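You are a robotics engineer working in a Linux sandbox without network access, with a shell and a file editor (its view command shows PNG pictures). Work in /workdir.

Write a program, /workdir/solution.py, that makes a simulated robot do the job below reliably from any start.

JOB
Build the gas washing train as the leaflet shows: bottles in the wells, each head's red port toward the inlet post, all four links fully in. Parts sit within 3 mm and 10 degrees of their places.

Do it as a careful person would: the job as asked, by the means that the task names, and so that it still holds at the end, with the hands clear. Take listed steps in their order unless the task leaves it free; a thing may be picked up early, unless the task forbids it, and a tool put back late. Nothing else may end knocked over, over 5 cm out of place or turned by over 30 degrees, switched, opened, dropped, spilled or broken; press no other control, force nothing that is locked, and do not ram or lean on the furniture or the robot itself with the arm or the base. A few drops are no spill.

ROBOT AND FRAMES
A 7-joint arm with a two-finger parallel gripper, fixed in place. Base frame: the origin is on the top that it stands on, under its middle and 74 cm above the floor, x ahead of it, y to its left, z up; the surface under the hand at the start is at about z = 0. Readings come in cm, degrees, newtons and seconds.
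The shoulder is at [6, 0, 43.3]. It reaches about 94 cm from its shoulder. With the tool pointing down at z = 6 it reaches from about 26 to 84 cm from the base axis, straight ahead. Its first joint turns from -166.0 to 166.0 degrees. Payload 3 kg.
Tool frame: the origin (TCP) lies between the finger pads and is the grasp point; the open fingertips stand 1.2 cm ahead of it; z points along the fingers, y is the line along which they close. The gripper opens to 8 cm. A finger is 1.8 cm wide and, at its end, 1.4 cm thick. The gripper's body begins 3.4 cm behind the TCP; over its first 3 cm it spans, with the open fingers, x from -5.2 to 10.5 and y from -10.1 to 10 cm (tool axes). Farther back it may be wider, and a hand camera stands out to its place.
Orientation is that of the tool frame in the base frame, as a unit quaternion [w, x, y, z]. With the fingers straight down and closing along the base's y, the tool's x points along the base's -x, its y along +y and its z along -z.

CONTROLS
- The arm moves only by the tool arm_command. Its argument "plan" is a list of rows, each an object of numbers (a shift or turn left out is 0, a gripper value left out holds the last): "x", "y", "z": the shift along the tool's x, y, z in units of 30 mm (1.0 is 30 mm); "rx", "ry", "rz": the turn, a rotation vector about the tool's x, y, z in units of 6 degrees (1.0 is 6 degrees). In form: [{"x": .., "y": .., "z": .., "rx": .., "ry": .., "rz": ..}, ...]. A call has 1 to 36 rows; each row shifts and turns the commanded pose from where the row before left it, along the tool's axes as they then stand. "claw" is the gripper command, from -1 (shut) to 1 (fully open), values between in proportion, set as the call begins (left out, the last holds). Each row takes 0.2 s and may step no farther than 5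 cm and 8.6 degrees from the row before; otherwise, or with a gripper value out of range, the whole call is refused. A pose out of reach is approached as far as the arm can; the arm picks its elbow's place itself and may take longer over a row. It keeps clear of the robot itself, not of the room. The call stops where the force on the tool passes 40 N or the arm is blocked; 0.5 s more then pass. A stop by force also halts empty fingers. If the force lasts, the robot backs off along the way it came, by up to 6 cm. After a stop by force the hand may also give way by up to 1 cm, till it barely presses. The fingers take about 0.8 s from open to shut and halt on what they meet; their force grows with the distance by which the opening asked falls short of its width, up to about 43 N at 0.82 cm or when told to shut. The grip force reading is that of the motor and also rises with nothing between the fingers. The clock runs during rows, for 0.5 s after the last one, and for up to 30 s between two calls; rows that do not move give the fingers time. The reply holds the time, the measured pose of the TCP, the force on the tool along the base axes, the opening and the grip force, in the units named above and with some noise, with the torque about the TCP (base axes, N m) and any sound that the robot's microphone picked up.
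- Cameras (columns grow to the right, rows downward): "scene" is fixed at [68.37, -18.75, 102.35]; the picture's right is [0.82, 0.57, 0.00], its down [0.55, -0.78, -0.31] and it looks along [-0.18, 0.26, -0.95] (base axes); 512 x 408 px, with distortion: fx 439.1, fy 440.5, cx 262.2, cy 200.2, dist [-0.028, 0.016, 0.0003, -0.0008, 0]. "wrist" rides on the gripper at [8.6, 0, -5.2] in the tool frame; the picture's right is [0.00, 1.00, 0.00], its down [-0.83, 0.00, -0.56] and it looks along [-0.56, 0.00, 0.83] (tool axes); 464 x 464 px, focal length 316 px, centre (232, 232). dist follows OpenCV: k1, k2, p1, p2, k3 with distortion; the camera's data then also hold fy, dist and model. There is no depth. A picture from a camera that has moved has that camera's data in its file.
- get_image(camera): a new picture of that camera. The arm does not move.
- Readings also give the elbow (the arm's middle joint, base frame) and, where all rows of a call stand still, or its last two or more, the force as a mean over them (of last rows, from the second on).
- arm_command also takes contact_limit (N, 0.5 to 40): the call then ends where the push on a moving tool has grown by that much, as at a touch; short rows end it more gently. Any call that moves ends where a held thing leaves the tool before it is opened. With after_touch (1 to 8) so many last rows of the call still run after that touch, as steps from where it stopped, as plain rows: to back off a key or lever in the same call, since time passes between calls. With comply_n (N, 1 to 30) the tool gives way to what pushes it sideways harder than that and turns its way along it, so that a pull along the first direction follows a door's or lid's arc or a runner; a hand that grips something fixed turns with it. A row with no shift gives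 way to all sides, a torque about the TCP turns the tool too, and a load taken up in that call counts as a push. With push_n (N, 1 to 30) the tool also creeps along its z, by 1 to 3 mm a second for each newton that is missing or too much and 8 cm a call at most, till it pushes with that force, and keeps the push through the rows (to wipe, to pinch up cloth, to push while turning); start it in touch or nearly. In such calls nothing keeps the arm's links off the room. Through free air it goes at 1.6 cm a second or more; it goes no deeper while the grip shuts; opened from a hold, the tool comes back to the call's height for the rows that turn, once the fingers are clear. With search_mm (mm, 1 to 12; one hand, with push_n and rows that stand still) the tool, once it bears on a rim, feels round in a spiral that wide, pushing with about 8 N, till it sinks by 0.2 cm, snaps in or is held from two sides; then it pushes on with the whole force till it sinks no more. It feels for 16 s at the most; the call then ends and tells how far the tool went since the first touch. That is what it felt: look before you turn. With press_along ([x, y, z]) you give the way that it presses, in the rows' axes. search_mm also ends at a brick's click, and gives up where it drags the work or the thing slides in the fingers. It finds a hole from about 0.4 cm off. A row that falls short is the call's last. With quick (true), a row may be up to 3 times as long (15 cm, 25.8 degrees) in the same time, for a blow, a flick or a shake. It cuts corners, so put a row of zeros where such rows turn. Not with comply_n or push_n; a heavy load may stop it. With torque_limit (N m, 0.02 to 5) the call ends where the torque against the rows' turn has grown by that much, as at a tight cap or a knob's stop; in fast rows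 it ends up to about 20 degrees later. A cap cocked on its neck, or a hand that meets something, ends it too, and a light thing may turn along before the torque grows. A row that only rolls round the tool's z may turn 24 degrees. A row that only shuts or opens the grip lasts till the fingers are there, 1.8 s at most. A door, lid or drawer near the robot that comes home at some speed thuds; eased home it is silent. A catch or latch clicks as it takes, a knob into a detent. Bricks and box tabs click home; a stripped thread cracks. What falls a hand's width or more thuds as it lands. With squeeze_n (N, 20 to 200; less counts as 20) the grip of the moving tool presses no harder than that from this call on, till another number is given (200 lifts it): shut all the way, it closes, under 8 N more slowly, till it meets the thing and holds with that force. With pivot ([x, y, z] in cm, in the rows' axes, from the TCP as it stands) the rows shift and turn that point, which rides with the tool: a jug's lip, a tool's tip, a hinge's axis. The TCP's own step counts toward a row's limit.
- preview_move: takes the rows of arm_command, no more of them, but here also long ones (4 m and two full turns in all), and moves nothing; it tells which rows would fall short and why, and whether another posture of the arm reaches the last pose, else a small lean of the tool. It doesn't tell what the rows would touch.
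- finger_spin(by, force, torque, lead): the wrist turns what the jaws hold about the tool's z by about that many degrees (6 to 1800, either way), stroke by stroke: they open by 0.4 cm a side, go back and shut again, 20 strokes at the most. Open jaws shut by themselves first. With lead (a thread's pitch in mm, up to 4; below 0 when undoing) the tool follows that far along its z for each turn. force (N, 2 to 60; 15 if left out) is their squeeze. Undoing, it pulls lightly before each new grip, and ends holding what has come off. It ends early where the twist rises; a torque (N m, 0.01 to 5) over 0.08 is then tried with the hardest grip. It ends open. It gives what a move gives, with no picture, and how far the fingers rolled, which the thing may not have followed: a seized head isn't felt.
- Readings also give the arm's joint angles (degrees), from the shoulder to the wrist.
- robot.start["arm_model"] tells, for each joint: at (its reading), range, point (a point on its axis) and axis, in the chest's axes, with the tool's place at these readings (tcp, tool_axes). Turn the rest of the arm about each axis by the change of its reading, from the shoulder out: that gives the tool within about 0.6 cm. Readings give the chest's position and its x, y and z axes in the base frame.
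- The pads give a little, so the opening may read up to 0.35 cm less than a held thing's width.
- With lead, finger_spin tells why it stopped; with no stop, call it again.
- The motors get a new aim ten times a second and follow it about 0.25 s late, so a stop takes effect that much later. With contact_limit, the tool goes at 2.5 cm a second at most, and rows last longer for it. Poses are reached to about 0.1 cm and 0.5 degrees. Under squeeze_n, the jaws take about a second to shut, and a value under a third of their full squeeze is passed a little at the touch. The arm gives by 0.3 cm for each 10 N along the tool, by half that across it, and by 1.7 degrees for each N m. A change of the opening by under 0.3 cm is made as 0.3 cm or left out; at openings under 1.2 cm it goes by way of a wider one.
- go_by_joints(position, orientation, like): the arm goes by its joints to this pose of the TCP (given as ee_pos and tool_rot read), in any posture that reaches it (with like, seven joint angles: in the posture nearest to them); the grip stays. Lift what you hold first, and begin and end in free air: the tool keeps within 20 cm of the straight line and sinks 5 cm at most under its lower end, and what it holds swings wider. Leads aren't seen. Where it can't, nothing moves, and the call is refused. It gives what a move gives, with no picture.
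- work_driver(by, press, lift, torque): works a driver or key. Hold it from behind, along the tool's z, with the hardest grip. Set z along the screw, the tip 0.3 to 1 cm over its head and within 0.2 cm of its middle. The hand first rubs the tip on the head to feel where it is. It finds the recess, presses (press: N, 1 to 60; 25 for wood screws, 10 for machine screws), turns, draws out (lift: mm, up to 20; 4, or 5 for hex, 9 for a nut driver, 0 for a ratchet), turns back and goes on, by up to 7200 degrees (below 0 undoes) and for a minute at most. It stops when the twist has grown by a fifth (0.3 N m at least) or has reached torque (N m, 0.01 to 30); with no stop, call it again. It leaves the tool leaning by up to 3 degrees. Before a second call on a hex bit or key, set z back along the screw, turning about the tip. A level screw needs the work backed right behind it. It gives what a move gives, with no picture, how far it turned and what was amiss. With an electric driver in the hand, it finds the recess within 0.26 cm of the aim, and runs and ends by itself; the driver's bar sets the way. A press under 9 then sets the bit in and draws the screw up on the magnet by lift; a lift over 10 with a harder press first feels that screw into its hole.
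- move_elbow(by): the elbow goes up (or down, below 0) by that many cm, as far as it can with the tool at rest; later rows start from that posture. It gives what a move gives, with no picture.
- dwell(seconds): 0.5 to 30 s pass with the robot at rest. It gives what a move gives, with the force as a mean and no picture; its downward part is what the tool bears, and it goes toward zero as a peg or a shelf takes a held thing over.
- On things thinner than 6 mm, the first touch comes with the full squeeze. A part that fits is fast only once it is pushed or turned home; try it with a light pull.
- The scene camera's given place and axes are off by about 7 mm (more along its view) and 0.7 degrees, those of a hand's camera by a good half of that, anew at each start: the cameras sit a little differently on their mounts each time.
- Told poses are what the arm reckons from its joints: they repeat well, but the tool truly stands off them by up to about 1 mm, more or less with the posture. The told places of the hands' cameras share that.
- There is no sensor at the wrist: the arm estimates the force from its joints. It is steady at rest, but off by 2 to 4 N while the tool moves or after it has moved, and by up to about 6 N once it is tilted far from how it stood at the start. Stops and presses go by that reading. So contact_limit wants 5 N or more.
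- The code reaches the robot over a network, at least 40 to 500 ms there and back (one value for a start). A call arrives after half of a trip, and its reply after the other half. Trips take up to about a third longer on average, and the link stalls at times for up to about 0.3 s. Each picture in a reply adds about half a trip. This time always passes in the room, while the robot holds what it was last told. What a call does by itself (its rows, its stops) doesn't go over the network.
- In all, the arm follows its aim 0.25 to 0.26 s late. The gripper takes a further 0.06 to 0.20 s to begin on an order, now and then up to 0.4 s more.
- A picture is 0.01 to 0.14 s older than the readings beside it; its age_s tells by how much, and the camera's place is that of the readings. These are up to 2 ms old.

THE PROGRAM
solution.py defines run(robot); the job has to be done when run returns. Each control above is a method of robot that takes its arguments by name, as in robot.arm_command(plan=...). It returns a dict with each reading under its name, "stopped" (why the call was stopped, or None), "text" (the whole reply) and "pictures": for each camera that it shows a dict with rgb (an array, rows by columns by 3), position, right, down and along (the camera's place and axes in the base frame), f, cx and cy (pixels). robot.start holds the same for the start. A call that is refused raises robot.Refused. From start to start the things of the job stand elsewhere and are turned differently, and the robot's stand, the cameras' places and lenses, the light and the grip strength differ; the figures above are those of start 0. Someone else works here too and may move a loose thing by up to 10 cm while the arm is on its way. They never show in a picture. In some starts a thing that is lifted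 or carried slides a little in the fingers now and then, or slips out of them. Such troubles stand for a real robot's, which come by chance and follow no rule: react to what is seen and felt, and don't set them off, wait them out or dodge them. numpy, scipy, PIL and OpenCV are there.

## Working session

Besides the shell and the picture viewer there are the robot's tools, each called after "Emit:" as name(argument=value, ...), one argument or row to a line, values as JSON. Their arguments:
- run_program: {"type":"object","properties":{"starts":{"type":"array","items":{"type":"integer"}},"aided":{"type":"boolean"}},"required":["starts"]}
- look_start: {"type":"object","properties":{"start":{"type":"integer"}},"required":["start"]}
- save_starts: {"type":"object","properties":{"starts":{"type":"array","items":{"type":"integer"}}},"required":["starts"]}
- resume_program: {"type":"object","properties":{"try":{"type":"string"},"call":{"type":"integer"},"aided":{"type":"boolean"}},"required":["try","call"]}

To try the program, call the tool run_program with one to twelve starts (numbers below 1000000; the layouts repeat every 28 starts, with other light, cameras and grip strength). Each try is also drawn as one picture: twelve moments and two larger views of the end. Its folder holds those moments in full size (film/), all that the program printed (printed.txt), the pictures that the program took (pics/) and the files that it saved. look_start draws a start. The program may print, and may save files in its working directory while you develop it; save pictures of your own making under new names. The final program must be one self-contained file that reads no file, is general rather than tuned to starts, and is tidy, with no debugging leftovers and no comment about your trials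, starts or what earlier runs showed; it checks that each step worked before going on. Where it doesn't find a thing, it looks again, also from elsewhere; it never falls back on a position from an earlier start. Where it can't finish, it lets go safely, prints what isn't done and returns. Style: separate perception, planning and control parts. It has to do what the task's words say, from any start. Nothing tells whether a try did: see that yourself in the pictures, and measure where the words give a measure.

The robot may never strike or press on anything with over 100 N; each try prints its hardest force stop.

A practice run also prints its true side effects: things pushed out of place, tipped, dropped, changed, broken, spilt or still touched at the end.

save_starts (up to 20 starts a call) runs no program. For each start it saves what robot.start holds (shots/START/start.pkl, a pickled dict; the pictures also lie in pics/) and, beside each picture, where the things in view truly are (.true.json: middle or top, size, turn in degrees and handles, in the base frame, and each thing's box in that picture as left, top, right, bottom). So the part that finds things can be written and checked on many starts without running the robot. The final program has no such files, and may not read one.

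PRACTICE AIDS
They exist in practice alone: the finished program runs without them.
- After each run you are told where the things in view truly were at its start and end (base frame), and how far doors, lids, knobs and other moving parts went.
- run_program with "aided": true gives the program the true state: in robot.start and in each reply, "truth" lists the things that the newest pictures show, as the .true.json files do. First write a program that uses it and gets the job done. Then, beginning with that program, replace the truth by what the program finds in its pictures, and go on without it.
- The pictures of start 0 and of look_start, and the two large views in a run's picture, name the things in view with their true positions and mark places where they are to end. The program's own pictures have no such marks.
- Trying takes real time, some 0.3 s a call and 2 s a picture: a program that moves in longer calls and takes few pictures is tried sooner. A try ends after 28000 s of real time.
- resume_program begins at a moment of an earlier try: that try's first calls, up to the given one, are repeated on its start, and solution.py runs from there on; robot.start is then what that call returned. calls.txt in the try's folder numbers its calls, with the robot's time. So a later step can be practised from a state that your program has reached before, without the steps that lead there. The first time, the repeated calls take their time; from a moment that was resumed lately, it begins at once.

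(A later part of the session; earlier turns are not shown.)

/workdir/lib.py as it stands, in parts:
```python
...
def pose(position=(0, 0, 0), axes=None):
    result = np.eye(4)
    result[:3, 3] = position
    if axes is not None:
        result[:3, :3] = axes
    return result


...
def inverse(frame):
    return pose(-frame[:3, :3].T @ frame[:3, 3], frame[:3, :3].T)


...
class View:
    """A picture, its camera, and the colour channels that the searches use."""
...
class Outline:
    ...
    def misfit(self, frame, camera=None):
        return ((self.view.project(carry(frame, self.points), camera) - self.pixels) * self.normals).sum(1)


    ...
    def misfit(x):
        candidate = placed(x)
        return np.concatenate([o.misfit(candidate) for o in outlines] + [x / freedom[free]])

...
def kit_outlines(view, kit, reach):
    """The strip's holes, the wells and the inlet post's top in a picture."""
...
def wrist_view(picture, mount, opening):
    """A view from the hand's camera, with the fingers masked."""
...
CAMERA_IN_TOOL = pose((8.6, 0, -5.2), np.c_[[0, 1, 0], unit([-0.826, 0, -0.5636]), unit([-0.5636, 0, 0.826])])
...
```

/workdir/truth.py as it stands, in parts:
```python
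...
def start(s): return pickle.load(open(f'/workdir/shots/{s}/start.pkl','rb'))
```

```bash
cd /workdir && cat src/a_model.py src/b1_view.py src/b2_fit.py
```

```text
"""Builds the gas washing train: bottles into the wells, heads onto the bottles, links into the ports.

Lengths are in cm, angles in degrees, poses are 4 x 4 matrices in the base frame.
The file has four parts: the model of the kit, perception, planning and control.
"""
import itertools
from dataclasses import dataclass

import cv2
import numpy as np
from scipy.ndimage import map_coordinates
from scipy.optimize import least_squares
from scipy.spatial.transform import Rotation

# ======================================================================================
# Model: frames and the dimensions of the kit
# ======================================================================================

UP = np.array([0.0, 0.0, 1.0])

# Kit frame: on the table under the second well, x along the wells away from the inlet post.
BOARD_TOP, BOARD_MIDDLE, BOARD_HALF = 1.0, (0.0, -3.0), (31.0, 14.5)
BLOCK_TOP, BLOCK_HALF = 5.2, (13.6, 3.3)
POST_X, WELL_X, WELL_FLOOR, WELL_RADIUS = -11.2, (-5.6, 0.0, 5.6, 11.2), 2.2, 1.73
TRAIN_TOP, PORT_OFFSET, PORT_DEPTH = 12.8, 0.9, 1.2
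STRIP_Y, STRIP_TOP, STRIP_HALF = -12.5, 2.15, (14.2, 1.1)
STRIP_HOLES, STRIP_HOLE_RADIUS = (-12.7, -8.9, -5.5, -1.7, 1.7, 5.5, 8.9, 12.7), 0.35
RACK_X, RACK_Y, RACK_TOP, RACK_HALF = 23.5, (-12.3, -6.1, 0.1, 6.3), 9.4, (2.3, 12.2)

# Bottle frame: in the middle of its foot, z toward the mouth.
BOTTLE_RADIUS, BOTTLE_HEIGHT, BAND_Z, BAND_WIDTH = 1.6, 8.6, 7.45, 0.5
# Head frame: in the middle of its top face, z up, the red port toward -x.
HEAD_RADIUS, HEAD_HEIGHT, HEAD_LENGTH, RED_RADII = 1.7, 2.0, 9.0, (0.48, 0.73)
# Link frame: midway between the tips of its legs, x along the bridge, z toward the blue grip.
LEG_X, LEG_RADIUS, LEG_LENGTH = 1.9, 0.3, 2.9
GRIP_Z, GRIP_HALF = 3.65, np.array([1.05, 0.65, 0.85])

# The leaflet leans backward. Its frame: in the middle of its lower edge, y toward its back.
LEAFLET_WIDTH, LEAFLET_DEPTH, LEAFLET_HEIGHT = 42.0, 19.3, 26.5


def unit(v):
    v = np.asarray(v, float)
    return v / np.maximum(np.linalg.norm(v, axis=-1, keepdims=True), 1e-9)


def pose(position=(0, 0, 0), axes=None):
    result = np.eye(4)
    result[:3, 3] = position
    if axes is not None:
        result[:3, :3] = axes
    return result


def shift(x=0.0, y=0.0, z=0.0):
    return pose((x, y, z))


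def turn(axis, degrees):
    i, j = {"x": (1, 2), "y": (2, 0), "z": (0, 1)}[axis]
    result = np.eye(4)
    result[i, i] = result[j, j] = np.cos(np.radians(degrees))
    result[j, i] = np.sin(np.radians(degrees))
    result[i, j] = -result[j, i]
    return result


def nudge(six):
    """The pose for a shift and a rotation vector."""
    return pose(six[:3], cv2.Rodrigues(np.radians(np.asarray(six[3:6], float)))[0])


def inverse(frame):
    return pose(-frame[:3, :3].T @ frame[:3, 3], frame[:3, :3].T)


def carry(frame, points):
    """Points of a frame, expressed in its parent."""
    return np.asarray(points, float) @ frame[:3, :3].T + frame[:3, 3]


def moved(frame, vector):
    return pose(vector) @ frame


def frame_along(position, z):
    """A frame with the given z axis and a level y axis."""
    z = unit(z)
    y = np.cross(UP, z)
    y = unit(y) if np.linalg.norm(y) > 1e-4 else np.array([0.0, 1.0, 0.0])
    return pose(position, np.c_[np.cross(y, z), y, z])


def angle_between(a, b):
    return np.degrees(np.arccos(np.clip(unit(a) @ unit(b), -1, 1)))


def pose_gap(a, b):
    """Distance and angle between two poses."""
    cosine = (np.trace(a[:3, :3].T @ b[:3, :3]) - 1) / 2
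    return np.linalg.norm(a[:3, 3] - b[:3, 3]), np.degrees(np.arccos(np.clip(cosine, -1, 1)))


def heading(vector):
    return np.degrees(np.arctan2(vector[1], vector[0]))


def circle(radius, count=32, centre=(0, 0, 0)):
    angles = np.linspace(0, 2 * np.pi, count, endpoint=False)
    return np.c_[radius * np.cos(angles), radius * np.sin(angles), np.zeros(count)] + centre


@dataclass(eq=False)
class Part:
    kind: str
    pose: np.ndarray
    seated: bool = False
    failures: int = 0

    @property
    def mark(self):
        """The middle of its coloured feature."""
        return carry(self.pose, [0, 0, {"bottle": BAND_Z, "head": 0.0, "link": GRIP_Z}[self.kind]])

    @property
    def tilt(self):
        return angle_between(self.pose[:3, 2], UP)

    @property
    def upright(self):
        return self.tilt < 20


class Trouble(Exception):
    """A step did not work out; the scene has to be looked at again."""


# ======================================================================================
# Perception
# ======================================================================================


class View:
    """A picture, its camera, and the colour channels that the searches use."""

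    def __init__(self, picture, mount=None):
        axes = Rotation.from_matrix(np.c_[picture["right"], picture["down"], picture["along"]]).as_matrix()
        self.told = pose(picture["position"], axes)
        self.set_mount(np.zeros(6) if mount is None else mount)
        self.focal = np.array([picture["f"], picture.get("fy", picture["f"])])
        self.centre = np.array([picture["cx"], picture["cy"]])
        self.distortion = picture.get("dist")
        rgb = cv2.GaussianBlur(np.asarray(picture["rgb"], np.float32), (0, 0), 0.6)
        self.size = np.array(rgb.shape[1::-1])
        bright = rgb[rgb.mean(2) > np.percentile(rgb.mean(2), 70)]
        tint = np.median(bright / bright.mean(1, keepdims=True), axis=0)
        red, green, blue = cv2.split(rgb / tint.astype(np.float32))
        self.grey = np.log((red + green + blue) / 3 + 12)
        self.blue = (blue - np.maximum(red, green)) / (blue + 25)
        self.red = (red - np.maximum(green, blue)) / (red + 25)
        self.blue_edge = (blue - (red + green) / 2) / np.median(bright)
        self.red_edge = (red - (green + blue) / 2) / np.median(bright)
        self.hidden = np.zeros(self.grey.shape, np.uint8)

    def set_mount(self, mount):
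        """Applies the camera's error on its mount: a shift and a turn in its own axes."""
        self.pose = self.told @ nudge(mount)
        self.eye = self.pose[:3, 3]

    def project(self, points, camera=None):
        camera = self.pose if camera is None else camera
        local = (np.asarray(points, float) - camera[:3, 3]) @ camera[:3, :3]
        flat = local[..., :2] / np.maximum(local[..., 2:], 0.5)
        if self.distortion is not None:
            k1, k2, p1, p2, k3 = self.distortion
            x, y = np.clip(flat[..., 0], -1.2, 1.2), np.clip(flat[..., 1], -1.2, 1.2)
            r = x * x + y * y
            gain = 1 + r * (k1 + r * (k2 + r * k3))
            flat = np.stack([x * gain + 2 * p1 * x * y + p2 * (r + 2 * x * x),
                             y * gain + p1 * (r + 2 * y * y) + 2 * p2 * x * y], -1)
        return np.where(local[..., 2:] > 0.5, flat * self.focal + self.centre, -1000.0)

    def ray(self, pixels):
        flat = (np.asarray(pixels, float) - self.centre) / self.focal
        return unit(np.concatenate([flat, np.ones(flat.shape[:-1] + (1,))], -1) @ self.pose[:3, :3].T)

    def scale(self, point):
        """Pixels per cm at a point."""
        return self.focal[0] / max((point - self.eye) @ self.pose[:3, 2], 1.0)

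    def shows(self, pixels):
        inside = ((pixels > 2) & (pixels < self.size - 3)).all(-1)
        index = np.where(inside[..., None], np.rint(pixels), 0).astype(int)
        return inside & (self.hidden[index[..., 1], index[..., 0]] == 0)

    def hide(self, points):
        """Marks the convex outline of the points as hidden."""
        cv2.fillConvexPoly(self.hidden, cv2.convexHull(np.rint(self.project(points)).astype(np.int32)), 1)


def sample(image, pixels):
    return map_coordinates(image, [pixels[..., 1], pixels[..., 0]], order=1, mode="nearest")


def map_from_above(view, image, xs, ys, z):
    """The image as it would look on the level plane at height z, and where that is in view."""
    grid = np.stack(np.broadcast_arrays(xs[None, :], ys[:, None], z), -1)
    pixels = view.project(grid)
    return sample(image, pixels).astype(np.float32), view.shows(pixels)


def find_kit(views):
    """The kit's frame to a cm or two: a dark board with a light strip and a row of red ports."""
    cell = 0.5
    xs, ys = np.arange(-30, 125, cell), np.arange(-110, 110, cell)
    contrast, ports, seen = (np.zeros((len(ys), len(xs)), np.float32) for _ in range(3))
    for view in views:
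        grey, visible = map_from_above(view, view.grey, xs, ys, 1.5)
        red, red_visible = map_from_above(view, np.clip(view.red - 0.08, 0, 0.15), xs, ys, RACK_TOP + HEAD_HEIGHT)
        contrast += np.clip(grey - cv2.GaussianBlur(grey, (0, 0), 3 / cell), -0.15, 0.15) * visible
        ports += cv2.GaussianBlur(cv2.dilate(red * red_visible, np.ones((3, 3))), (0, 0), 0.6 / cell)
        seen += visible
    contrast, ports = contrast / np.maximum(seen, 1), ports / np.maximum(seen, 1)
    v, u = np.mgrid[-80:81, -80:81] * cell
    best = (-np.inf, None)
    for yaw in range(0, 360, 2):
        x, y = (np.stack([u, v], -1) @ turn("z", yaw)[:2, :2]).transpose(2, 0, 1)
        outside = np.maximum(np.abs(x - BOARD_MIDDLE[0]) - BOARD_HALF[0], np.abs(y - BOARD_MIDDLE[1]) - BOARD_HALF[1])
        off_strip = np.maximum(np.abs(x) - STRIP_HALF[0], np.abs(y - STRIP_Y) - STRIP_HALF[1])
        dots = sum(np.hypot(x - RACK_X + 0.8, y - rack_y) < 0.6 for rack_y in RACK_Y) * 1.0
        shape = sum(sign * zone / zone.sum() for sign, zone in (
            (1, np.abs(outside - 1) < 0.8), (-1, np.abs(outside + 1) < 0.8),
            (1, off_strip < 0), (-1, np.abs(off_strip - 1.2) < 0.8)))
        score = (cv2.filter2D(contrast, -1, shape.astype(np.float32), borderType=cv2.BORDER_CONSTANT)
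                 + cv2.filter2D(ports, -1, (dots / dots.sum()).astype(np.float32), borderType=cv2.BORDER_CONSTANT))
        _, value, _, (column, row) = cv2.minMaxLoc(score)
        if value > best[0]:
            best = (value, shift(xs[column], ys[row]) @ turn("z", yaw))
    return best


@dataclass
class Outline:
    """Points of a model's outline, and where a picture shows that outline."""
    view: View
    points: np.ndarray
    normals: np.ndarray
    pixels: np.ndarray
    sought: int

    def misfit(self, frame, camera=None):
        return ((self.view.project(carry(frame, self.points), camera) - self.pixels) * self.normals).sum(1)


def outline_normals(view, frame, points, tangents, outward):
    """The pixels of model points, and the outline's outward normals in the picture."""
    pixels = view.project(carry(frame, points))
    along = unit(view.project(carry(frame, points + 0.01 * tangents)) - pixels)
    normals = np.c_[along[:, 1], -along[:, 0]]
    side = ((view.project(carry(frame, points + 0.01 * outward)) - pixels) * normals).sum(1)
    return pixels, normals * np.where(side < 0, -1, 1)[:, None]


def trace_outline(view, image, frame, curve, reach, pattern, least):
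    """Searches across a curve (points, tangents, outward) for a pattern in the image.

    The pattern is "rise" or "fall" (going outward), "step" (either), or a stripe's width in pixels.
    """
    points = curve[0]
    pixels, normals = outline_normals(view, frame, *curve)
    shown = view.shows(pixels)
    points, pixels, normals = points[shown], pixels[shown], normals[shown]
    offsets = np.arange(-reach, reach + 0.01, 0.5)

    def profile(extra):
        return sample(image, pixels[:, None] + normals[:, None] * (offsets + extra)[None, :, None])

    if isinstance(pattern, str):
        response = profile(0.75) - profile(-0.75)
        response = {"rise": response, "fall": -response, "step": np.abs(response)}[pattern]
    else:
        response = (profile(-0.3 * pattern) + profile(0) + profile(0.3 * pattern)) / 3
        response -= (profile(-0.5 * pattern - 1.5) + profile(0.5 * pattern + 1.5)) / 2
    best = (response * (1 - 0.4 * (offsets / reach) ** 2)).argmax(1).clip(1, len(offsets) - 2)
    before, peak, after = (response[np.arange(len(best)), best + i] for i in (-1, 0, 1))
    fine = offsets[best] + 0.5 * np.clip((after - before) / np.maximum(4 * peak - 2 * (before + after), 1e-6), -1, 1)
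    found = peak > least
    return Outline(view, points[found], normals[found], (pixels + normals * fine[:, None])[found], len(points))


def ring(radius, centre=(0, 0, 0), count=24):
    spokes = circle(1.0, count)
    return spokes * radius + centre, np.cross(UP, spokes), spokes


def joined(curves):
    return tuple(np.concatenate(column) for column in zip(*curves))


def flanks(view, frame, radius, heights, x=0.0):
    """The two straight sides of the outline of a cylinder along the frame's z."""
    eye = (carry(inverse(frame), view.eye) - [x, 0, 0]) * [1, 1, 0]
    cosine = min(radius / max(np.linalg.norm(eye), 1e-6), 1.0)
    curves = []
    for side in (-1, 1):
        out = unit(eye) * cosine + side * np.cross(UP, unit(eye)) * np.sqrt(1 - cosine ** 2)
        points = np.outer(heights, UP) + out * radius + [x, 0, 0]
        curves.append((points, np.tile(UP, (len(points), 1)), np.tile(out, (len(points), 1))))
    return joined(curves)


def fit_pose(frame, tracer, reaches, freedom, pivot=(0, 0, 0)):
    """Fits a frame to the outlines that tracer(frame, reach) finds, for each reach in turn.

    freedom: how far the frame is expected to be off along and about its axes, at the pivot.
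    Returns the frame and the share of the outline that was found where it belongs.
    """
    first, freedom = frame @ pose(pivot), np.asarray(freedom, float)
    back, free, values = pose(-np.asarray(pivot, float)), np.flatnonzero(freedom), np.zeros(6)

    def placed(x):
        values[free] = x
        return first @ nudge(values) @ back

    def misfit(x):
        candidate = placed(x)
        return np.concatenate([o.misfit(candidate) for o in outlines] + [x / freedom[free]])

    x, outlines = np.zeros(len(free)), []
    for reach in reaches:
        outlines = tracer(frame, reach)
        if sum(len(o.points) for o in outlines) < 8:
            return frame, 0.0
        for _ in range(3):
            errors = misfit(x)
            slopes = np.array([(misfit(x + step) - errors) / step.sum() for step in np.diag(freedom[free] * 1e-3)]).T
            weights = 1 / np.sqrt(1 + (errors / max(0.7, reach / 3)) ** 2)
            weights[-len(free):] = 1
            x = x - np.linalg.lstsq(slopes * weights[:, None], errors * weights, rcond=None)[0]
        frame = placed(x)
    close = sum((np.abs(o.misfit(frame)) < 1.2).sum() for o in outlines)
    return frame, close / sum(o.sought for o in outlines)


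def kit_outlines(view, kit, reach):
    """The strip's holes, the wells and the inlet post's top in a picture."""
    holes = joined([ring(STRIP_HOLE_RADIUS, (x, STRIP_Y, STRIP_TOP), 12) for x in STRIP_HOLES])
    wells = joined([ring(WELL_RADIUS, (x, 0, BLOCK_TOP), 16) for x in WELL_X])
    return [trace_outline(view, view.grey, kit, holes, reach, "rise", 0.15),
            trace_outline(view, view.grey, kit, wells, reach, "step", 0.1),
            trace_outline(view, view.grey, kit, post_rim(view, kit), reach, "fall", 0.15)]


def post_rim(view, kit):
    """The far half of the post's top edge, which stands out against what lies behind it."""
    points, tangents, spokes = ring(HEAD_RADIUS - 0.05, (POST_X, 0, TRAIN_TOP - 0.05), 48)
    far = (unit(carry(inverse(kit), view.eye) - points) * spokes).sum(1) < 0
    return points[far], tangents[far], spokes[far]


def match_strip(view, kit):
    """The kit's frame as this picture alone puts the strip's holes, or None if it shows too few."""
    holes = np.array([(x, STRIP_Y, STRIP_TOP) for x in STRIP_HOLES])
    holes = holes[view.shows(view.project(carry(kit, holes)))]
    if len(holes) < 4:
        return None
    steps = np.arange(-1.4, 1.41, 0.1)
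    frames = [kit @ shift(x, y + STRIP_Y) @ turn("z", yaw) @ shift(y=-STRIP_Y)
              for x in steps for y in steps for yaw in np.arange(-2, 2.1, 0.5)]
    probe = holes[:, None] + np.r_[[[0, 0, 0]], circle(0.65, 6)]
    grey = sample(view.grey, view.project(np.array([carry(frame, probe) for frame in frames])))
    depth = np.clip(grey[..., 1:].min(-1) - grey[..., 0], 0, 1.2).sum(1)
    return frames[depth.argmax()] if depth.max() > 1.5 else None


def calibrate(views, kit):
    """Fits the kit's frame and the hand camera's mount together, to pictures from many sides."""
    holes = np.array([(x, STRIP_Y, STRIP_TOP) for x in STRIP_HOLES])
    outlines = []
    for view in views:
        matched = match_strip(view, kit)
        if matched is not None:
            pixels = view.project(carry(matched, holes))
            shown = view.shows(pixels)
            outlines += [Outline(view, holes[shown], np.tile(n, (shown.sum(), 1)), pixels[shown], 0) for n in np.eye(2)]
    if len(outlines) < 6:
        return None, None

    def misfit(x):
        frame, mount = kit @ nudge(x[6:]), nudge(x[:6])
        expected = x / [0.5, 0.5, 0.5, 0.5, 0.5, 0.5, 2, 2, 0.03, 0.01, 0.01, 2]
        return np.concatenate([o.misfit(frame, o.view.told @ mount) for o in outlines] + [expected])

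    x = np.zeros(12)
    for reach in (0, 4, 2.5, 2):
        if reach:
            outlines = [o for view in views for o in kit_outlines(view, kit @ nudge(x[6:]), reach)]
        x = least_squares(misfit, x, loss="cauchy", f_scale=0.6 if reach else 3.0).x
        for view in views:
            view.set_mount(x[:6])
    return kit @ nudge(x[6:] * [1, 1, 1, 0, 0, 1]), x[:6]


def wrist_view(picture, mount, opening):
    """A view from the hand's camera, with the fingers masked."""
    view = View(picture, mount)
    tool = view.told @ inverse(CAMERA_IN_TOOL)
    slack = 0.5 if mount is None else 0.1
    for side in (-1, 1):
        corners = [(x, side * (opening / 2 + y), z) for x in (-0.9 - slack, 0.9 + slack)
                   for y, z in ((-slack, 1.2 + slack), (1.4 + slack, 1.2 + slack), (-slack, -0.7),
                                (0.8, -3.4), (2.7 + slack, -3.4), (2.7 + slack, -2.2))]
        view.hide(carry(tool, corners))
    return view
```

```bash
cd /workdir && cat src/c1_kin.py src/c2_world.py src/c3_path.py src/d1_arm.py exp4.py t2.py truth.py build.py
```

```text
# ======================================================================================
# Planning: kinematics, collisions, paths, viewpoints and grasps
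# ======================================================================================

FINGERS_DOWN = turn("y", 180)
CAMERA_IN_TOOL = pose((8.6, 0, -5.2), np.c_[[0, 1, 0], unit([-0.826, 0, -0.5636]), unit([-0.5636, 0, 0.826])])


class Kinematics:
    """Forward and inverse kinematics for batches of poses, from the robot's own arm model."""

    def __init__(self, start):
        model = start["arm_model"]
        chest = pose(start["chest position"], np.array(start["chest axes"]).T)
        self.zero = np.array(model["at"], float)
        self.low, self.high = np.array(model["range"], float).T
        self.low[3] = max(self.low[3], 26.0)  # the elbow is not to pass its stretched position
        self.points = carry(chest, model["point"])
        self.axes = unit(np.array(model["axis"]) @ chest[:3, :3].T)
        self.tool = chest @ pose(model["tcp"], Rotation.from_matrix(np.array(model["tool_axes"]).T).as_matrix())
        self.shoulder = self.points[0]
        self.cross = np.array([np.cross(np.eye(3), axis) for axis in self.axes])

    def forward(self, joints):
        """Tool poses, and a point and the direction of each joint's axis."""
        angles = np.radians(np.atleast_2d(joints) - self.zero)
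        count = len(angles)
        spin, place = np.tile(np.eye(3), (count, 1, 1)), np.zeros((count, 3))
        points, axes = np.empty((count, 7, 3)), np.empty((count, 7, 3))
        for i, k in enumerate(self.cross):
            points[:, i], axes[:, i] = spin @ self.points[i] + place, spin @ self.axes[i]
            angle = angles[:, i, None, None]
            spin = spin @ (np.eye(3) + np.sin(angle) * k + (1 - np.cos(angle)) * (k @ k))
            place = points[:, i] - spin @ self.points[i]
        tools = np.tile(np.eye(4), (count, 1, 1))
        tools[:, :3, :3] = spin @ self.tool[:3, :3]
        tools[:, :3, 3] = spin @ self.tool[:3, 3] + place
        return tools, points, axes

    def follow(self, targets, joints, rounds=25, settle=0):
        """Joint angles for the targets, starting at joints, and which targets were reached.

        During the first `settle` rounds the posture also drifts to where it is least strained.
        """
        joints = np.array(joints, float)
        for step in range(rounds + 1):
            tools, points, axes = self.forward(joints)
            spin = Rotation.from_matrix(targets[:, :3, :3] @ tools[:, :3, :3].transpose(0, 2, 1)).as_rotvec()
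            error = np.c_[targets[:, :3, 3] - tools[:, :3, 3], 30 * spin]
            size = np.linalg.norm(error, axis=1)
            if step == rounds or (step >= settle and size.max() < 0.02):
                break
            lever = np.cross(axes, tools[:, None, :3, 3] - points)
            jacobian = np.concatenate([lever, 30 * axes], 2).transpose(0, 2, 1)
            drift = -0.1 * np.clip(self.strain_slope(joints), -1.5, 1.5) * (step < settle)
            error -= (jacobian @ drift[..., None])[..., 0]
            damping = (0.3 + 0.8 * size)[:, None, None] * np.eye(6)
            push = np.linalg.solve(jacobian @ jacobian.transpose(0, 2, 1) + damping, error[..., None])
            change = (jacobian.transpose(0, 2, 1) @ push)[..., 0] + drift
            change *= np.minimum(1, 0.4 / (np.abs(change).max(1, keepdims=True) + 1e-9))
            joints = np.clip(joints + np.degrees(change), self.low + 3, self.high - 3)
        return joints, size < 0.1

    def strain_terms(self, joints):
        near_limit = np.maximum(0, 1 - np.minimum(joints - self.low, self.high - joints) / 25) ** 2
        return near_limit + (joints / 100) ** 2 * [0, 0, 1.0, 0, 0.3, 0, 0]

    def strain_slope(self, joints):
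        return (self.strain_terms(joints + 0.5) - self.strain_terms(joints - 0.5)) * 57.3

    def strain(self, joints):
        return self.strain_terms(joints).sum(-1)

    def postures(self, targets):
        """For each target a list of postures that reach it, the least strained first."""
        targets = np.asarray(targets)
        bearing = np.degrees(np.arctan2(*(targets[:, :2, 3] - self.shoulder[:2]).T[::-1]))
        facing = np.degrees(np.arctan2(-targets[:, 0, 1], -targets[:, 1, 1])) * -1 + 180
        seeds = []
        for twist, lap in itertools.product((0, 75, -75), (-45, 45)):
            middle = (self.low[6] + self.high[6]) / 2 + lap
            roll = (bearing - facing + twist - middle + 180) % 360 - 180 + middle
            seed = np.tile([0.0, 15.0, 0.0, 120.0, twist, 45.0, 0.0], (len(targets), 1))
            seed[:, 0], seed[:, 6] = bearing, np.clip(roll, self.low[6] + 5, self.high[6] - 5)
            seeds.append(seed)
        joints, reached = self.follow(np.tile(targets, (len(seeds), 1, 1)), np.concatenate(seeds), 50, 28)
        joints, reached = joints.reshape(len(seeds), -1, 7), reached.reshape(len(seeds), -1)
        result = []
        for i in range(len(targets)):
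            kept = []
            for q in sorted(joints[reached[:, i], i], key=self.strain):
                if all(np.abs(q - other).max() > 25 for other in kept):
                    kept.append(q)
            result.append(kept)
        return result

    def arm_balls(self, joints):
        """Centres and radii of balls that cover the elbow, the forearm and the wrist."""
        _, points, axes = self.forward(joints)
        elbow, wrist, across = points[:, 3], points[:, 5], axes[:, 5]
        behind = wrist - 10 * axes[:, 4]
        centres = [elbow, 0.65 * elbow + 0.35 * behind, 0.3 * elbow + 0.7 * behind, behind,
                   wrist + 4 * across, wrist - 4 * across, behind + 5 * across, behind - 5 * across]
        return np.stack(centres, 1), np.array([11.0, 10.0, 8.5, 7.0, 7.0, 7.0, 6.5, 6.5])


@dataclass
class Solid:
    """A box, or a cylinder round its frame's z axis."""
    frame: np.ndarray
    half: np.ndarray
    round: bool = False

    def distance(self, points):
        local = np.abs((points - self.frame[:3, 3]) @ self.frame[:3, :3])
        if self.round:
            excess = np.stack([np.hypot(local[..., 0], local[..., 1]), local[..., 2]], -1) - self.half[1:]
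        else:
            excess = local - self.half
        return np.linalg.norm(np.maximum(excess, 0), axis=-1) + np.minimum(excess.max(-1), 0)

    def surface(self, spacing):
        """Points on its surface."""
        steps = [np.linspace(-h, h, int(np.ceil(2 * h / spacing)) + 1) for h in self.half]
        if self.round:
            count = max(6, int(2 * np.pi * self.half[0] / spacing))
            rings = [circle(self.half[0], count, (0, 0, z)) for z in steps[2]]
            return carry(self.frame, np.concatenate(rings + [[[0, 0, -self.half[2]], [0, 0, self.half[2]]]]))
        grid = np.stack(np.meshgrid(*steps), -1).reshape(-1, 3)
        return carry(self.frame, grid[(np.abs(grid) > self.half - 1e-6).any(1)])


def box(frame, x, y, z):
    """The box that spans the ranges x, y and z of a frame."""
    spans = np.array([x, y, z], float)
    return Solid(frame @ pose(spans.mean(1)), np.abs(spans[:, 1] - spans[:, 0]) / 2)


def cylinder(frame, x, y, z, radius):
    return Solid(frame @ shift(x, y, np.mean(z)), np.array([radius, radius, abs(z[1] - z[0]) / 2]), True)


def span(middle, half):
    return middle - half, middle + half


def part_solids(kind, frame):
    if kind == "bottle":
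        return [cylinder(frame, 0, 0, (0, BOTTLE_HEIGHT), BOTTLE_RADIUS)]
    if kind == "head":
        return [cylinder(frame, 0, 0, (-HEAD_HEIGHT, 0), HEAD_RADIUS),
                cylinder(frame, 0, 0, (-3.3, -HEAD_HEIGHT), 1.3),
                cylinder(frame, -PORT_OFFSET, 0, (-HEAD_LENGTH, -3.3), 0.25)]
    legs = [cylinder(frame, x, 0, (0, GRIP_Z), LEG_RADIUS) for x in (-LEG_X, LEG_X)]
    bridge = box(frame, span(0, LEG_X), span(0, LEG_RADIUS), span(GRIP_Z, LEG_RADIUS))
    return legs + [bridge, Solid(frame @ shift(z=GRIP_Z), GRIP_HALF)]


def stand_solids():
    base = np.eye(4)
    return [box(base, (-22, 14.5), (-13.5, 23), (6.3, 10.3)), cylinder(base, 3, 0, (0, 7), 10.0),
            cylinder(base, 5, 0, (10, 24), 8.5), cylinder(base, 6, 0, (24, 50), 8.0),
            cylinder(base, -17, 18, (10, 140), 4.5), box(base, (-200, 200), (-200, 200), (-50, 0))]


def kit_solids(kit):
    rack_y = np.mean(RACK_Y)
    sides = [box(kit, span(RACK_X, RACK_HALF[0]), span(rack_y + s * (RACK_HALF[1] - 0.3), 0.3), (1, RACK_TOP))
             for s in (-1, 1)]
    return sides + [
        box(kit, span(BOARD_MIDDLE[0], BOARD_HALF[0]), span(BOARD_MIDDLE[1], BOARD_HALF[1]), (-1, BOARD_TOP)),
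        box(kit, span(0, BLOCK_HALF[0]), span(0, BLOCK_HALF[1]), (0, BLOCK_TOP)),
        box(kit, span(0, STRIP_HALF[0]), span(STRIP_Y, STRIP_HALF[1]), (0, STRIP_TOP)),
        box(kit, span(RACK_X, RACK_HALF[0]), span(rack_y, RACK_HALF[1]), (RACK_TOP - 0.7, RACK_TOP)),
        cylinder(kit, POST_X, 0, (BLOCK_TOP, TRAIN_TOP), HEAD_RADIUS),
        box(kit, (POST_X - 3.5, POST_X), span(0, 0.6), (6.8, 8.8))]


def leaflet_solids(leaflet):
    """The sheet, with the room behind it where its prop stands."""
    slope = np.degrees(np.arctan2(LEAFLET_HEIGHT, LEAFLET_DEPTH))
    length = np.hypot(LEAFLET_HEIGHT, LEAFLET_DEPTH)
    return [box(leaflet @ turn("x", slope), span(0, LEAFLET_WIDTH / 2 + 0.3), (-1, length + 0.5), (-15, 0.15))]


def hand_balls(opening):
    """Balls (x, y, z, radius) in the tool frame that cover the hand with a small margin."""
    here, groups = np.eye(4), []
    for side in (-1, 1):
        inner = side * opening / 2
        pad = box(here, span(0, 0.9), (inner, inner + side * 1.4), (-0.6, 1.2))
        knuckle = box(here, span(0, 1.0), (inner + side * 0.9, inner + side * 2.0), (-1.5, -0.9))
        root = box(here, span(0, 1.05), (inner + side * 0.9, inner + side * 2.6), (-3.4, -2.0))
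        groups += [(pad.surface(0.6), 0.05), (knuckle.surface(1.1), 0.15), (root.surface(1.1), 0.15)]
    camera = shift(9.35, 0, -6.45) @ turn("y", -34)
    groups += [(box(here, span(0, 1.3), span(0, 9.5), (-5.5, -4.1)).surface(1.3), 0.95),
               (box(here, span(0, 1.5), span(0, 9.1), (-9.5, -7.3)).surface(1.6), 1.5),
               (box(camera, span(0, 1.3), span(0, 1.3), span(0, 1.15)).surface(1.3), 0.25),
               (np.linspace((3.5, 0, -8.8), (7.5, 0, -7.2), 4), 0.9),
               (box(here, (-5.25, -3.0), span(0, 1.5), (-8.0, -4.3)).surface(1.3), 0.25),
               (box(here, span(0, 1.8), span(0, 8.0), (-12.6, -12.5)).surface(2.0), 2.2),
               (np.linspace((0, 0, -14), (0, 0, -26), 5), 5.2)]
    return np.concatenate([np.c_[points, np.full(len(points), radius)] for points, radius in groups])


def load_balls(kind, in_hand):
    """Balls in the tool frame that cover a part held at the pose in_hand."""
    points = np.concatenate([solid.surface(0.9) for solid in part_solids(kind, in_hand)])
    return np.c_[points, np.full(len(points), 0.1)]


def clearance(solids, centres, radii, enough=3.0):
    """For each set of balls (first axis) its least distance from the solids, capped at `enough`."""
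    result = np.full(len(centres), enough)
    middle = centres.mean(1)
    reach = (np.linalg.norm(centres - middle[:, None], axis=2) + radii).max(1)
    for solid in solids:
        near = np.flatnonzero((solid.distance(middle) - reach < result) & (result > -0.3))
        if len(near):
            result[near] = np.minimum(result[near], (solid.distance(centres[near]) - radii).min(1))
    return result


def tool_clearance(solids, tools, balls, enough=3.0):
    tools = np.asarray(tools).reshape(-1, 4, 4)
    centres = balls[:, :3] @ tools[:, :3, :3].transpose(0, 2, 1) + tools[:, None, :3, 3]
    return clearance(solids, centres, balls[:, 3], enough)


class Scene:
    """What is known of the table: the kit's frame, the leaflet's frame and the loose parts."""

    def __init__(self):
        self.kit, self.leaflet, self.parts = None, None, []

    def of_kind(self, kind, seated=None):
        return [p for p in self.parts if p.kind == kind and seated in (None, p.seated)]

    def fixtures(self):
        solids = stand_solids()
        if self.kit is None:
            return solids + [box(np.eye(4), (-200, 200), (-200, 200), (-1, LEAFLET_HEIGHT))]
        if self.leaflet is None:
            return solids + kit_solids(self.kit) + [box(self.kit, (-35, 40), (16, 60), (0, LEAFLET_HEIGHT))]
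        return solids + kit_solids(self.kit) + leaflet_solids(self.leaflet)

    def solids(self, without=()):
        loose = [s for p in self.parts if p not in without for s in part_solids(p.kind, p.pose)]
        return self.fixtures() + loose

    def seat(self, kind, index):
        """The pose of a part in the finished train."""
        if kind == "bottle":
            return self.kit @ shift(WELL_X[index], 0, WELL_FLOOR)
        if kind == "head":
            return self.kit @ shift(WELL_X[index], 0, TRAIN_TOP)
        return self.kit @ shift(WELL_X[index] - PORT_OFFSET - LEG_X, 0, TRAIN_TOP - PORT_DEPTH)


class Router:
    """Finds clear postures and paths for the hand, with whatever it holds."""

    def __init__(self, kinematics):
        self.kinematics = kinematics

    def posture_clearance(self, solids, joints, balls):
        tools = self.kinematics.forward(joints)[0]
        centres, radii = self.kinematics.arm_balls(joints)
        return np.minimum(tool_clearance(solids, tools, balls), clearance(solids, centres, radii))

    def arm_is_clear(self, solids, joints):
        return clearance(solids, *self.kinematics.arm_balls(joints)).min() > 0

    def trace(self, joints, tools):
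        """The postures along a row of tool poses, or None if the arm can't follow it."""
        postures = []
        for tool in tools:
            result, reached = self.kinematics.follow(tool[None], joints[None])
            if not reached[0] or np.abs(result[0] - joints).max() > 35:
                return None
            joints = result[0]
            postures.append(joints)
        return np.array(postures)

    def swing_is_clear(self, solids, first, last, balls, margin=1.8):
        count = int(np.abs(last - first).max() / 2) + 3
        share = np.linspace(0, 1, count)
        joints = first + share[:, None] * (last - first)
        room = self.posture_clearance(solids, joints, balls)
        travel = np.abs(last - first).max() * share
        ramp = np.minimum(room[0] - 0.15 + 0.06 * travel, room[-1] - 0.15 + 0.06 * travel[::-1])
        return bool((room >= np.minimum(margin, ramp)).all())

    def raised(self, joints, height):
        """A posture with the tool turned as before, but at least that high and in easy reach."""
        tool = self.kinematics.forward(joints)[0][0]
        outward = unit((tool[:3, 3] - self.kinematics.shoulder) * [1, 1, 0])
        for pull in (0, 4, -6, 10, -14):
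            target = moved(tool, UP * max(height - tool[2, 3], 3) - pull * outward)
            result, reached = self.kinematics.follow(target[None], joints[None], 40)
            if reached[0]:
                return result[0]
        return joints

    def route(self, solids, first, last, balls):
        """Postures to swing through on the way from first to last, or None."""
        options = [[last]]
        for height in (20, 28, 38, 48):
            start, end = self.raised(first, height), self.raised(last, height)
            options += [[start, last], [end, last], [start, end, last]]
        for bearing in (first[0], last[0], (first[0] + last[0]) / 2):
            hub = np.array([bearing, -10, 0, 115, 0, 65, (first[6] + last[6]) / 2])
            options += [[hub, last], [self.raised(first, 32), hub, self.raised(last, 32), last]]
        for stops in options:
            if all(self.swing_is_clear(solids, a, b, balls) for a, b in zip([first] + stops, stops)):
                return stops
        return None


def camera_tool(eye, target, facing):
    """The tool pose that puts the hand's camera at eye, aimed at target, the fingers toward `facing`."""
    along = unit(np.subtract(target, eye))
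    right = unit(np.cross(turn("z", facing)[:3, 0] + 0.3 * UP, along))
    return pose(eye, np.c_[right, np.cross(along, right), along]) @ inverse(CAMERA_IN_TOOL)


def choose_viewpoint(router, solids, joints, balls, tools, costs):
    """The posture for the cheapest of the tool poses that is clear and in reach, and its index."""
    tools, costs = np.array(tools), np.array(costs, float)
    clear = np.flatnonzero(tool_clearance(solids, tools, balls) > 1.2)
    options = []
    for index, postures in zip(clear, router.kinematics.postures(tools[clear]) if len(clear) else []):
        options += [(costs[index] + router.kinematics.strain(q) + np.abs(q - joints).max() / 150, index, q)
                    for q in postures]
    for _, index, q in sorted(options, key=lambda option: option[0]):
        if router.arm_is_clear(solids, q):
            return q, index
    return None, None


# ======================================================================================
# Control
# ======================================================================================


class Arm:
    """The robot's commands, in terms of base-frame poses."""

    def __init__(self, robot):
        self.robot = robot
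        self.kinematics = Kinematics(robot.start)
        self.read(robot.start)
        self.aim = self.pose

    def read(self, reply):
        w, x, y, z = reply["tool_rot"]
        self.pose = pose(reply["ee_pos"], Rotation.from_quat([x, y, z, w]).as_matrix())
        self.joints = np.array(reply["joint angles"], float)
        self.force = np.array(reply["wrist_force"], float)
        self.width, self.stopped = reply["width"], reply["stopped"]
        return reply

    def swing(self, joints, splits=2):
        """Goes to a posture by the joints."""
        target = self.kinematics.forward(joints)[0][0]
        x, y, z, w = Rotation.from_matrix(target[:3, :3]).as_quat().tolist()
        try:
            self.read(self.robot.go_by_joints(position=target[:3, 3].tolist(), orientation=[w, x, y, z],
                                              like=joints.tolist()))
        except self.robot.Refused as refusal:
            if not splits:
                raise Trouble(f"the arm refused a move: {refusal}")
            self.swing((self.joints + joints) / 2, splits - 1)
            return self.swing(joints, splits - 1)
        self.aim = self.pose if self.stopped else target
        if self.stopped:
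            raise Trouble(f"a move was stopped: {self.stopped}")

    def rows(self, first, last, step):
        spin = Rotation.from_matrix(first[:3, :3].T @ last[:3, :3]).as_rotvec(degrees=True)
        way = last[:3, 3] - first[:3, 3]
        count = max(1, int(np.ceil(max(np.linalg.norm(way) / step, np.linalg.norm(spin) / 6))))
        rows = []
        for i in range(count):
            axes = first[:3, :3] @ Rotation.from_rotvec(spin * i / count, degrees=True).as_matrix()
            values = np.r_[axes.T @ way / 3, spin / 6] / count
            rows.append(dict(zip(("x", "y", "z", "rx", "ry", "rz"), values.tolist())))
        return rows

    def line(self, *legs, **options):
        """Moves straight through (pose, cm per row) legs. Tells whether it got to the end."""
        rows, last = [], self.aim
        for target, step in legs:
            rows += self.rows(last, target, step)
            last = target
        for first in range(0, len(rows), 36):
            self.read(self.robot.arm_command(plan=rows[first:first + 36], **options))
            if self.stopped:
                self.aim = self.pose
                return False
        self.aim = last
        return True

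    def claw(self, opening):
        """Sets the opening; 0 grips with the full force."""
        rows = 2 + int(abs(self.width - opening) / 2.5)
        self.read(self.robot.arm_command(plan=[{}] * rows, claw=min(opening, 8.0) / 4 - 1))

    def picture(self, camera):
        return self.robot.get_image(camera=camera)["pictures"][camera]


import pickle,time
SURVEY=(((-20,-6,42),(-29,-4,0),0),((-24,6,40),(-26,9,0),60),((-3,8,40),(-3,14,0),0),((-4,-12,40),(-6,-6,0),60),
 ((-10,-7,27),(-8,-7,5),0),((-6,-7,27),(-7,-7,5),180),((0,-22,25),(-2,-6,4),90),((15,-12,38),(16,-6,0),60),((27,0,34),(25,0,0),180),((13,2,32),(14,4,3),0))
def run(robot):
    arm=Arm(robot); router=Router(arm.kinematics); scene=Scene()
    _,scene.kit=find_kit([View(robot.start['pictures']['scene'])])
    balls=hand_balls(8); log=[]
    for eye,target,facing in SURVEY:
        tools=[];costs=[]
        for d in range(-180,180,30):
            for pull in (0,5):
                tools.append(camera_tool(carry(scene.kit,np.subtract(eye,(pull*np.sign(eye[0]),0,0))),carry(scene.kit,target),heading(scene.kit[:3,0])+facing+d)); costs.append(abs(d)/30+pull/3)
        q,i=choose_viewpoint(router,scene.solids(),arm.joints,balls,tools,costs)
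        if q is None: print('none',eye); continue
        stops=router.route(scene.solids(),arm.joints,q,balls)
        if stops is None: print('noroute',eye); continue
        try:
            for s in stops: arm.swing(s)
        except Trouble as e: print(e)
        if np.abs(q-arm.joints).max()>4 or costs[i]>1 or len(stops)>1: print(eye,costs[i],len(stops),q.round(),arm.joints.round())
        p=arm.picture('wrist'); log.append((dict(p),arm.pose.copy(),arm.width))
    pickle.dump(log,open('log.pkl','wb'))
from truth import *
import time,glob
np.set_printoptions(precision=2,suppress=True,linewidth=170)
for f in sorted(glob.glob('runs/008_*/log.pkl')):
    s=int(f.split('start')[1].split('/')[0]); L=pickle.load(open(f,'rb'))
    t0=time.time()
    V=[wrist_view(p,None,w) for p,T,w in L]
    v,k=find_kit(V); k0=k
    k,m=calibrate(V,k)
    d=inverse(true_kit(s))@k
    r=np.concatenate([o.misfit(k) for v in V for o in kit_outlines(v,k,2)[:1]])
    print(s,round(v,2),np.array(pose_gap(k0,k)),'kit err',d[:3,3],round(heading(d[:3,0]),2),'mount',m,'med',np.median(np.abs(r)).round(2),round(time.time()-t0,1))
    pickle.dump((k,m),open(f.replace('log','cal'),'wb'))
    C=np.array([inverse(T)@View(p).told for p,T,w in L]).mean(0)
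print(C.round(4).tolist())
import json,pickle,numpy as np
from lib import *
def things(s):
    T={}
    for ss in (s%28,s%28+28):
      for c in('scene','wrist'):
        try: J=json.load(open(f'/workdir/shots/{ss}/pics/000_{c}.true.json'))['things']
        except FileNotFoundError: continue
        for t in J:
            if not any(k[0]==t['name'] and np.linalg.norm(np.subtract(k[1],t['centre']))<.5 for k in T): T[(t['name'],tuple(t['centre']))]=t
    return list(T.values())
def true_kit(s):
    H=[t for t in things(s) if t['name']=='bottle head']
    yaw=np.mean([t['yaw'] for t in H])+5
    c=np.mean([t['centre'] for t in H],0)
    return shift(c[0],c[1])@turn('z',yaw)@shift(-23.5,3)
def start(s): return pickle.load(open(f'/workdir/shots/{s}/start.pkl','rb'))
import glob,sys
files=sorted(glob.glob('/workdir/src/*.py'))
src=''.join(open(f).read() for f in files)
open('/workdir/lib.py','w').write(src)
extra=''.join('\n'+open(f).read() for f in sys.argv[1:])
open('/workdir/solution.py','w').write(src.rstrip('\n')+'\n'+extra)
```

```bash
cd /workdir && cat > t3.py <<'E'
from truth import *
import glob
np.set_printoptions(precision=2,suppress=True,linewidth=170)
for f in sorted(glob.glob('runs/008_*/log.pkl'))[:4]:
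    s=int(f.split('start')[1].split('/')[0]); L=pickle.load(open(f,'rb'))
    st=start(s); w,x,y,z=st['tool_rot']; T0=pose(st['ee_pos'],Rotation.from_quat([x,y,z,w]).as_matrix())
    C0=inverse(T0)@View(st['pictures']['wrist']).told
    print(s,'start cam',C0[:3,3], Rotation.from_matrix(CAMERA_IN_TOOL[:3,:3].T@C0[:3,:3]).as_rotvec(degrees=True))
    for p,T,w in L:
        C=inverse(T)@View(p).told
        print('   ',C[:3,3],Rotation.from_matrix(C0[:3,:3].T@C[:3,:3]).as_rotvec(degrees=True),p.get('age_s'))
print(L[0][0].keys())
E
python3 t3.py; cat runs/008_start1/calls.txt | cut -c1-200 | head -30
```

```text
1 start cam [ 8.57 -0.07 -5.13] [0.12 0.02 0.06]
    [ 8.58 -0.07 -5.23] [ 0.13 -0.06 -0.03] 0.029
    [ 8.65 -0.12 -5.17] [-0.  -0.  -0.1] 0.029
    [ 8.56 -0.04 -5.21] [-0.05  0.02 -0.1 ] 0.03
    [ 8.61 -0.07 -5.16] [-0.02 -0.01 -0.01] 0.055
    [ 8.55 -0.04 -5.18] [0.13 0.01 0.19] 0.033
    [ 8.65  0.06 -5.12] [-0.05 -0.01  0.08] 0.055
    [ 8.71 -0.07 -5.17] [-0.03 -0.03  0.04] 0.048
    [ 8.63 -0.08 -5.15] [-0.04  0.02 -0.06] 0.045
    [ 8.7   0.05 -5.09] [-0.12 -0.08  0.04] 0.05
    [ 8.56  0.01 -5.23] [ 0.03 -0.03  0.07] 0.029
11 start cam [ 8.58 -0.04 -5.15] [0.12 0.   0.06]
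    [ 8.61 -0.   -5.14] [-0.05 -0.01  0.01] 0.094
    [ 8.66 -0.05 -5.12] [-0.07  0.06  0.14] 0.08
    [ 8.62 -0.06 -5.25] [-0.18  0.01 -0.07] 0.089
    [ 8.68 -0.02 -5.15] [-0.09  0.02 -0.05] 0.075
    [ 8.62 -0.09 -5.15] [-0.1   0.1  -0.14] 0.105
    [ 8.54 -0.02 -5.17] [-0.04  0.   -0.15] 0.083
    [ 8.73 -0.02 -5.15] [-0.16 -0.07 -0.08] 0.088
    [ 8.67 -0.07 -5.14] [-0.16 -0.03 -0.03] 0.105
    [ 8.63  0.07 -5.14] [ 0.01 -0.14  0.  ] 0.086
    [ 8.61 -0.09 -5.15] [ 0.01  0.04 -0.08] 0.096
13 start cam [ 8.55 -0.03 -5.14] [ 0.04  0.1  -0.02]
    [ 8.55 -0.05 -5.21] [-0.    0.01 -0.08] 0.023
    [ 8.62 -0.09 -5.13] [-0.12 -0.07 -0.04] 0.033
    [ 8.5  -0.06 -5.22] [0.13 0.05 0.05] 0.049
    [ 8.6  -0.09 -5.19] [-0.03 -0.05 -0.1 ] 0.043
    [ 8.52 -0.04 -5.18] [ 0.07 -0.01 -0.2 ] 0.046
    [ 8.68 -0.02 -5.07] [ 0.04 -0.17 -0.14] 0.029
    [ 8.68 -0.1  -5.13] [-0.03 -0.08 -0.06] 0.029
    [ 8.6  -0.08 -5.13] [-0.05 -0.   -0.05] 0.029
    [ 8.7   0.03 -5.08] [ 0.09 -0.21 -0.06] 0.029
    [ 8.53 -0.04 -5.18] [ 0.09  0.01 -0.05] 0.025
17 start cam [ 8.73 -0.04 -5.15] [0.17 0.04 0.06]
    [ 8.64 -0.01 -5.1 ] [-0.07 -0.07 -0.08] 0.044
    [ 8.67  0.06 -5.1 ] [-0.2  -0.02  0.11] 0.047
    [ 8.69 -0.03 -5.12] [-0.04  0.    0.03] 0.02
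    [ 8.63  0.04 -5.12] [-0.09 -0.05 -0.  ] 0.045
    [ 8.68 -0.01 -5.1 ] [-0.07 -0.   -0.04] 0.048
    [ 8.54  0.01 -5.21] [-0.09 -0.13  0.02] 0.02
    [ 8.65  0.07 -5.13] [-0.13  0.   -0.05] 0.048
    [ 8.65  0.05 -5.13] [-0.14 -0.04 -0.11] 0.035
    [ 8.52  0.03 -5.21] [-0.04 -0.06 -0.01] 0.019
    [ 8.72 -0.   -5.1 ] [-0.07 -0.03 -0.12] 0.029
dict_keys(['position', 'right', 'down', 'along', 'f', 'cx', 'cy', 'age_s', 'rgb'])
1 3.0 s go_by_joints
2 5.2 s go_by_joints
3 5.4 s get_image
4 7.4 s go_by_joints
5 7.7 s get_image
6 9.9 s go_by_joints
7 10.1 s get_image
8 12.4 s go_by_joints
9 12.6 s get_image
10 14.8 s go_by_joints
11 15.0 s get_image
12 19.8 s go_by_joints
13 20.0 s get_image
14 24.8 s go_by_joints
15 25.0 s get_image
16 27.9 s go_by_joints
17 28.1 s get_image
18 31.9 s go_by_joints
19 32.1 s get_image
20 37.6 s go_by_joints
21 37.9 s get_image
```

```bash
cd /workdir && cat > t3.py <<'E'
from truth import *
import glob
np.set_printoptions(precision=2,suppress=True,linewidth=170)
for f in sorted(glob.glob('runs/008_*/log.pkl')):
    s=int(f.split('start')[1].split('/')[0]); L=pickle.load(open(f,'rb'))
    k,m=pickle.load(open(f.replace('log','cal'),'rb'))
    d=[np.linalg.norm((inverse(T)@View(p).told)[:3,3]-CAMERA_IN_TOOL[:3,3]) for p,T,w in L]
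    V=[wrist_view(p,m,w) for p,T,w in L]
    r=[np.abs(kit_outlines(v,k,2)[0].misfit(k)) for v in V]
    print(s,np.array(d),m)
    print('   ',np.array([np.median(x) if len(x) else -1 for x in r]),[len(x) for x in r])
E
python3 t3.py
```

```text
1 [0.07 0.13 0.06 0.08 0.07 0.11 0.14 0.1  0.16 0.05] [ 0.13 -0.05  0.78 -0.05 -0.08  0.07]
    [ 0.54  0.27 -1.    0.56  0.29  0.25  0.28  0.42  0.33  0.17] [48, 24, 0, 96, 96, 84, 90, 96, 26, 29]
11 [0.06 0.11 0.08 0.1  0.11 0.07 0.15 0.12 0.1  0.11] [-0.02  0.46  0.31 -0.2  -0.39 -0.03]
    [0.3  0.4  0.18 0.29 0.36 0.37 0.23 0.35 0.25 0.3 ] [38, 24, 29, 93, 76, 92, 88, 81, 45, 58]
13 [0.07 0.12 0.12 0.09 0.09 0.16 0.14 0.11 0.16 0.09] [-0.49  0.05 -0.73 -0.33 -0.01 -0.25]
    [0.99 0.94 0.97 1.01 0.79 0.79 0.7  1.   0.98 0.93] [48, 29, 62, 96, 96, 84, 96, 96, 43, 65]
17 [0.11 0.14 0.12 0.1  0.13 0.06 0.11 0.11 0.08 0.16] [-0.01  0.4  -0.24  0.51  0.21 -0.19]
    [0.98 0.93 1.   1.17 0.86 0.96 0.74 1.03 1.03 0.97] [39, 24, 67, 96, 84, 84, 95, 96, 45, 60]
20 [0.14 0.07 0.08 0.11 0.08 0.07 0.04 0.04 0.04 0.09] [-0.03 -0.26 -0.23 -0.07 -0.16  0.14]
    [ 0.97  1.11 -1.    1.21  0.93  1.    0.74  1.31  0.53  0.5 ] [36, 12, 0, 87, 74, 75, 85, 86, 7, 24]
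23 [0.1  0.15 0.1  0.12 0.13 0.09 0.14 0.12 0.12 0.15] [ 0.11 -0.11 -0.45  0.19 -0.14 -0.02]
    [ 0.36  0.47 -1.    0.58  0.39  0.46  0.31  0.65  0.14  0.44] [36, 21, 0, 91, 77, 79, 89, 89, 7, 68]
24 [0.06 0.09 0.09 0.08 0.09 0.13 0.12 0.08 0.12 0.12] [-0.21 -0.2   0.09 -0.    0.19 -0.3 ]
    [0.87 0.94 0.74 0.98 0.68 0.7  0.51 1.   0.6  0.72] [36, 24, 81, 86, 72, 72, 87, 88, 38, 63]
6 [0.1  0.12 0.12 0.12 0.13 0.08 0.06 0.17 0.05 0.07] [-0.29 -0.37 -0.76 -0.12  0.26  0.31]
    [1.05 0.96 0.45 1.28 0.99 0.85 0.68 1.33 1.08 0.82] [36, 24, 32, 96, 84, 84, 96, 96, 36, 67]
7 [0.07 0.09 0.09 0.12 0.12 0.04 0.09 0.08 0.04 0.12] [-0.15  0.13 -0.54 -0.27  0.02 -0.14]
    [ 0.6   0.3  -1.    0.76  0.39  0.41  0.38  0.71  0.88  0.43] [36, 15, 0, 93, 84, 84, 96, 84, 13, 58]
9 [0.43 0.47 0.41 0.48 0.48 0.42 0.38 0.48 0.44 0.4 ] [ 0.16  0.08 -1.46  0.56 -0.3   0.39]
    [1.18 1.24 2.   1.16 1.09 1.18 0.86 1.25 1.37 1.05] [48, 24, 6, 96, 84, 78, 88, 66, 12, 12]
```

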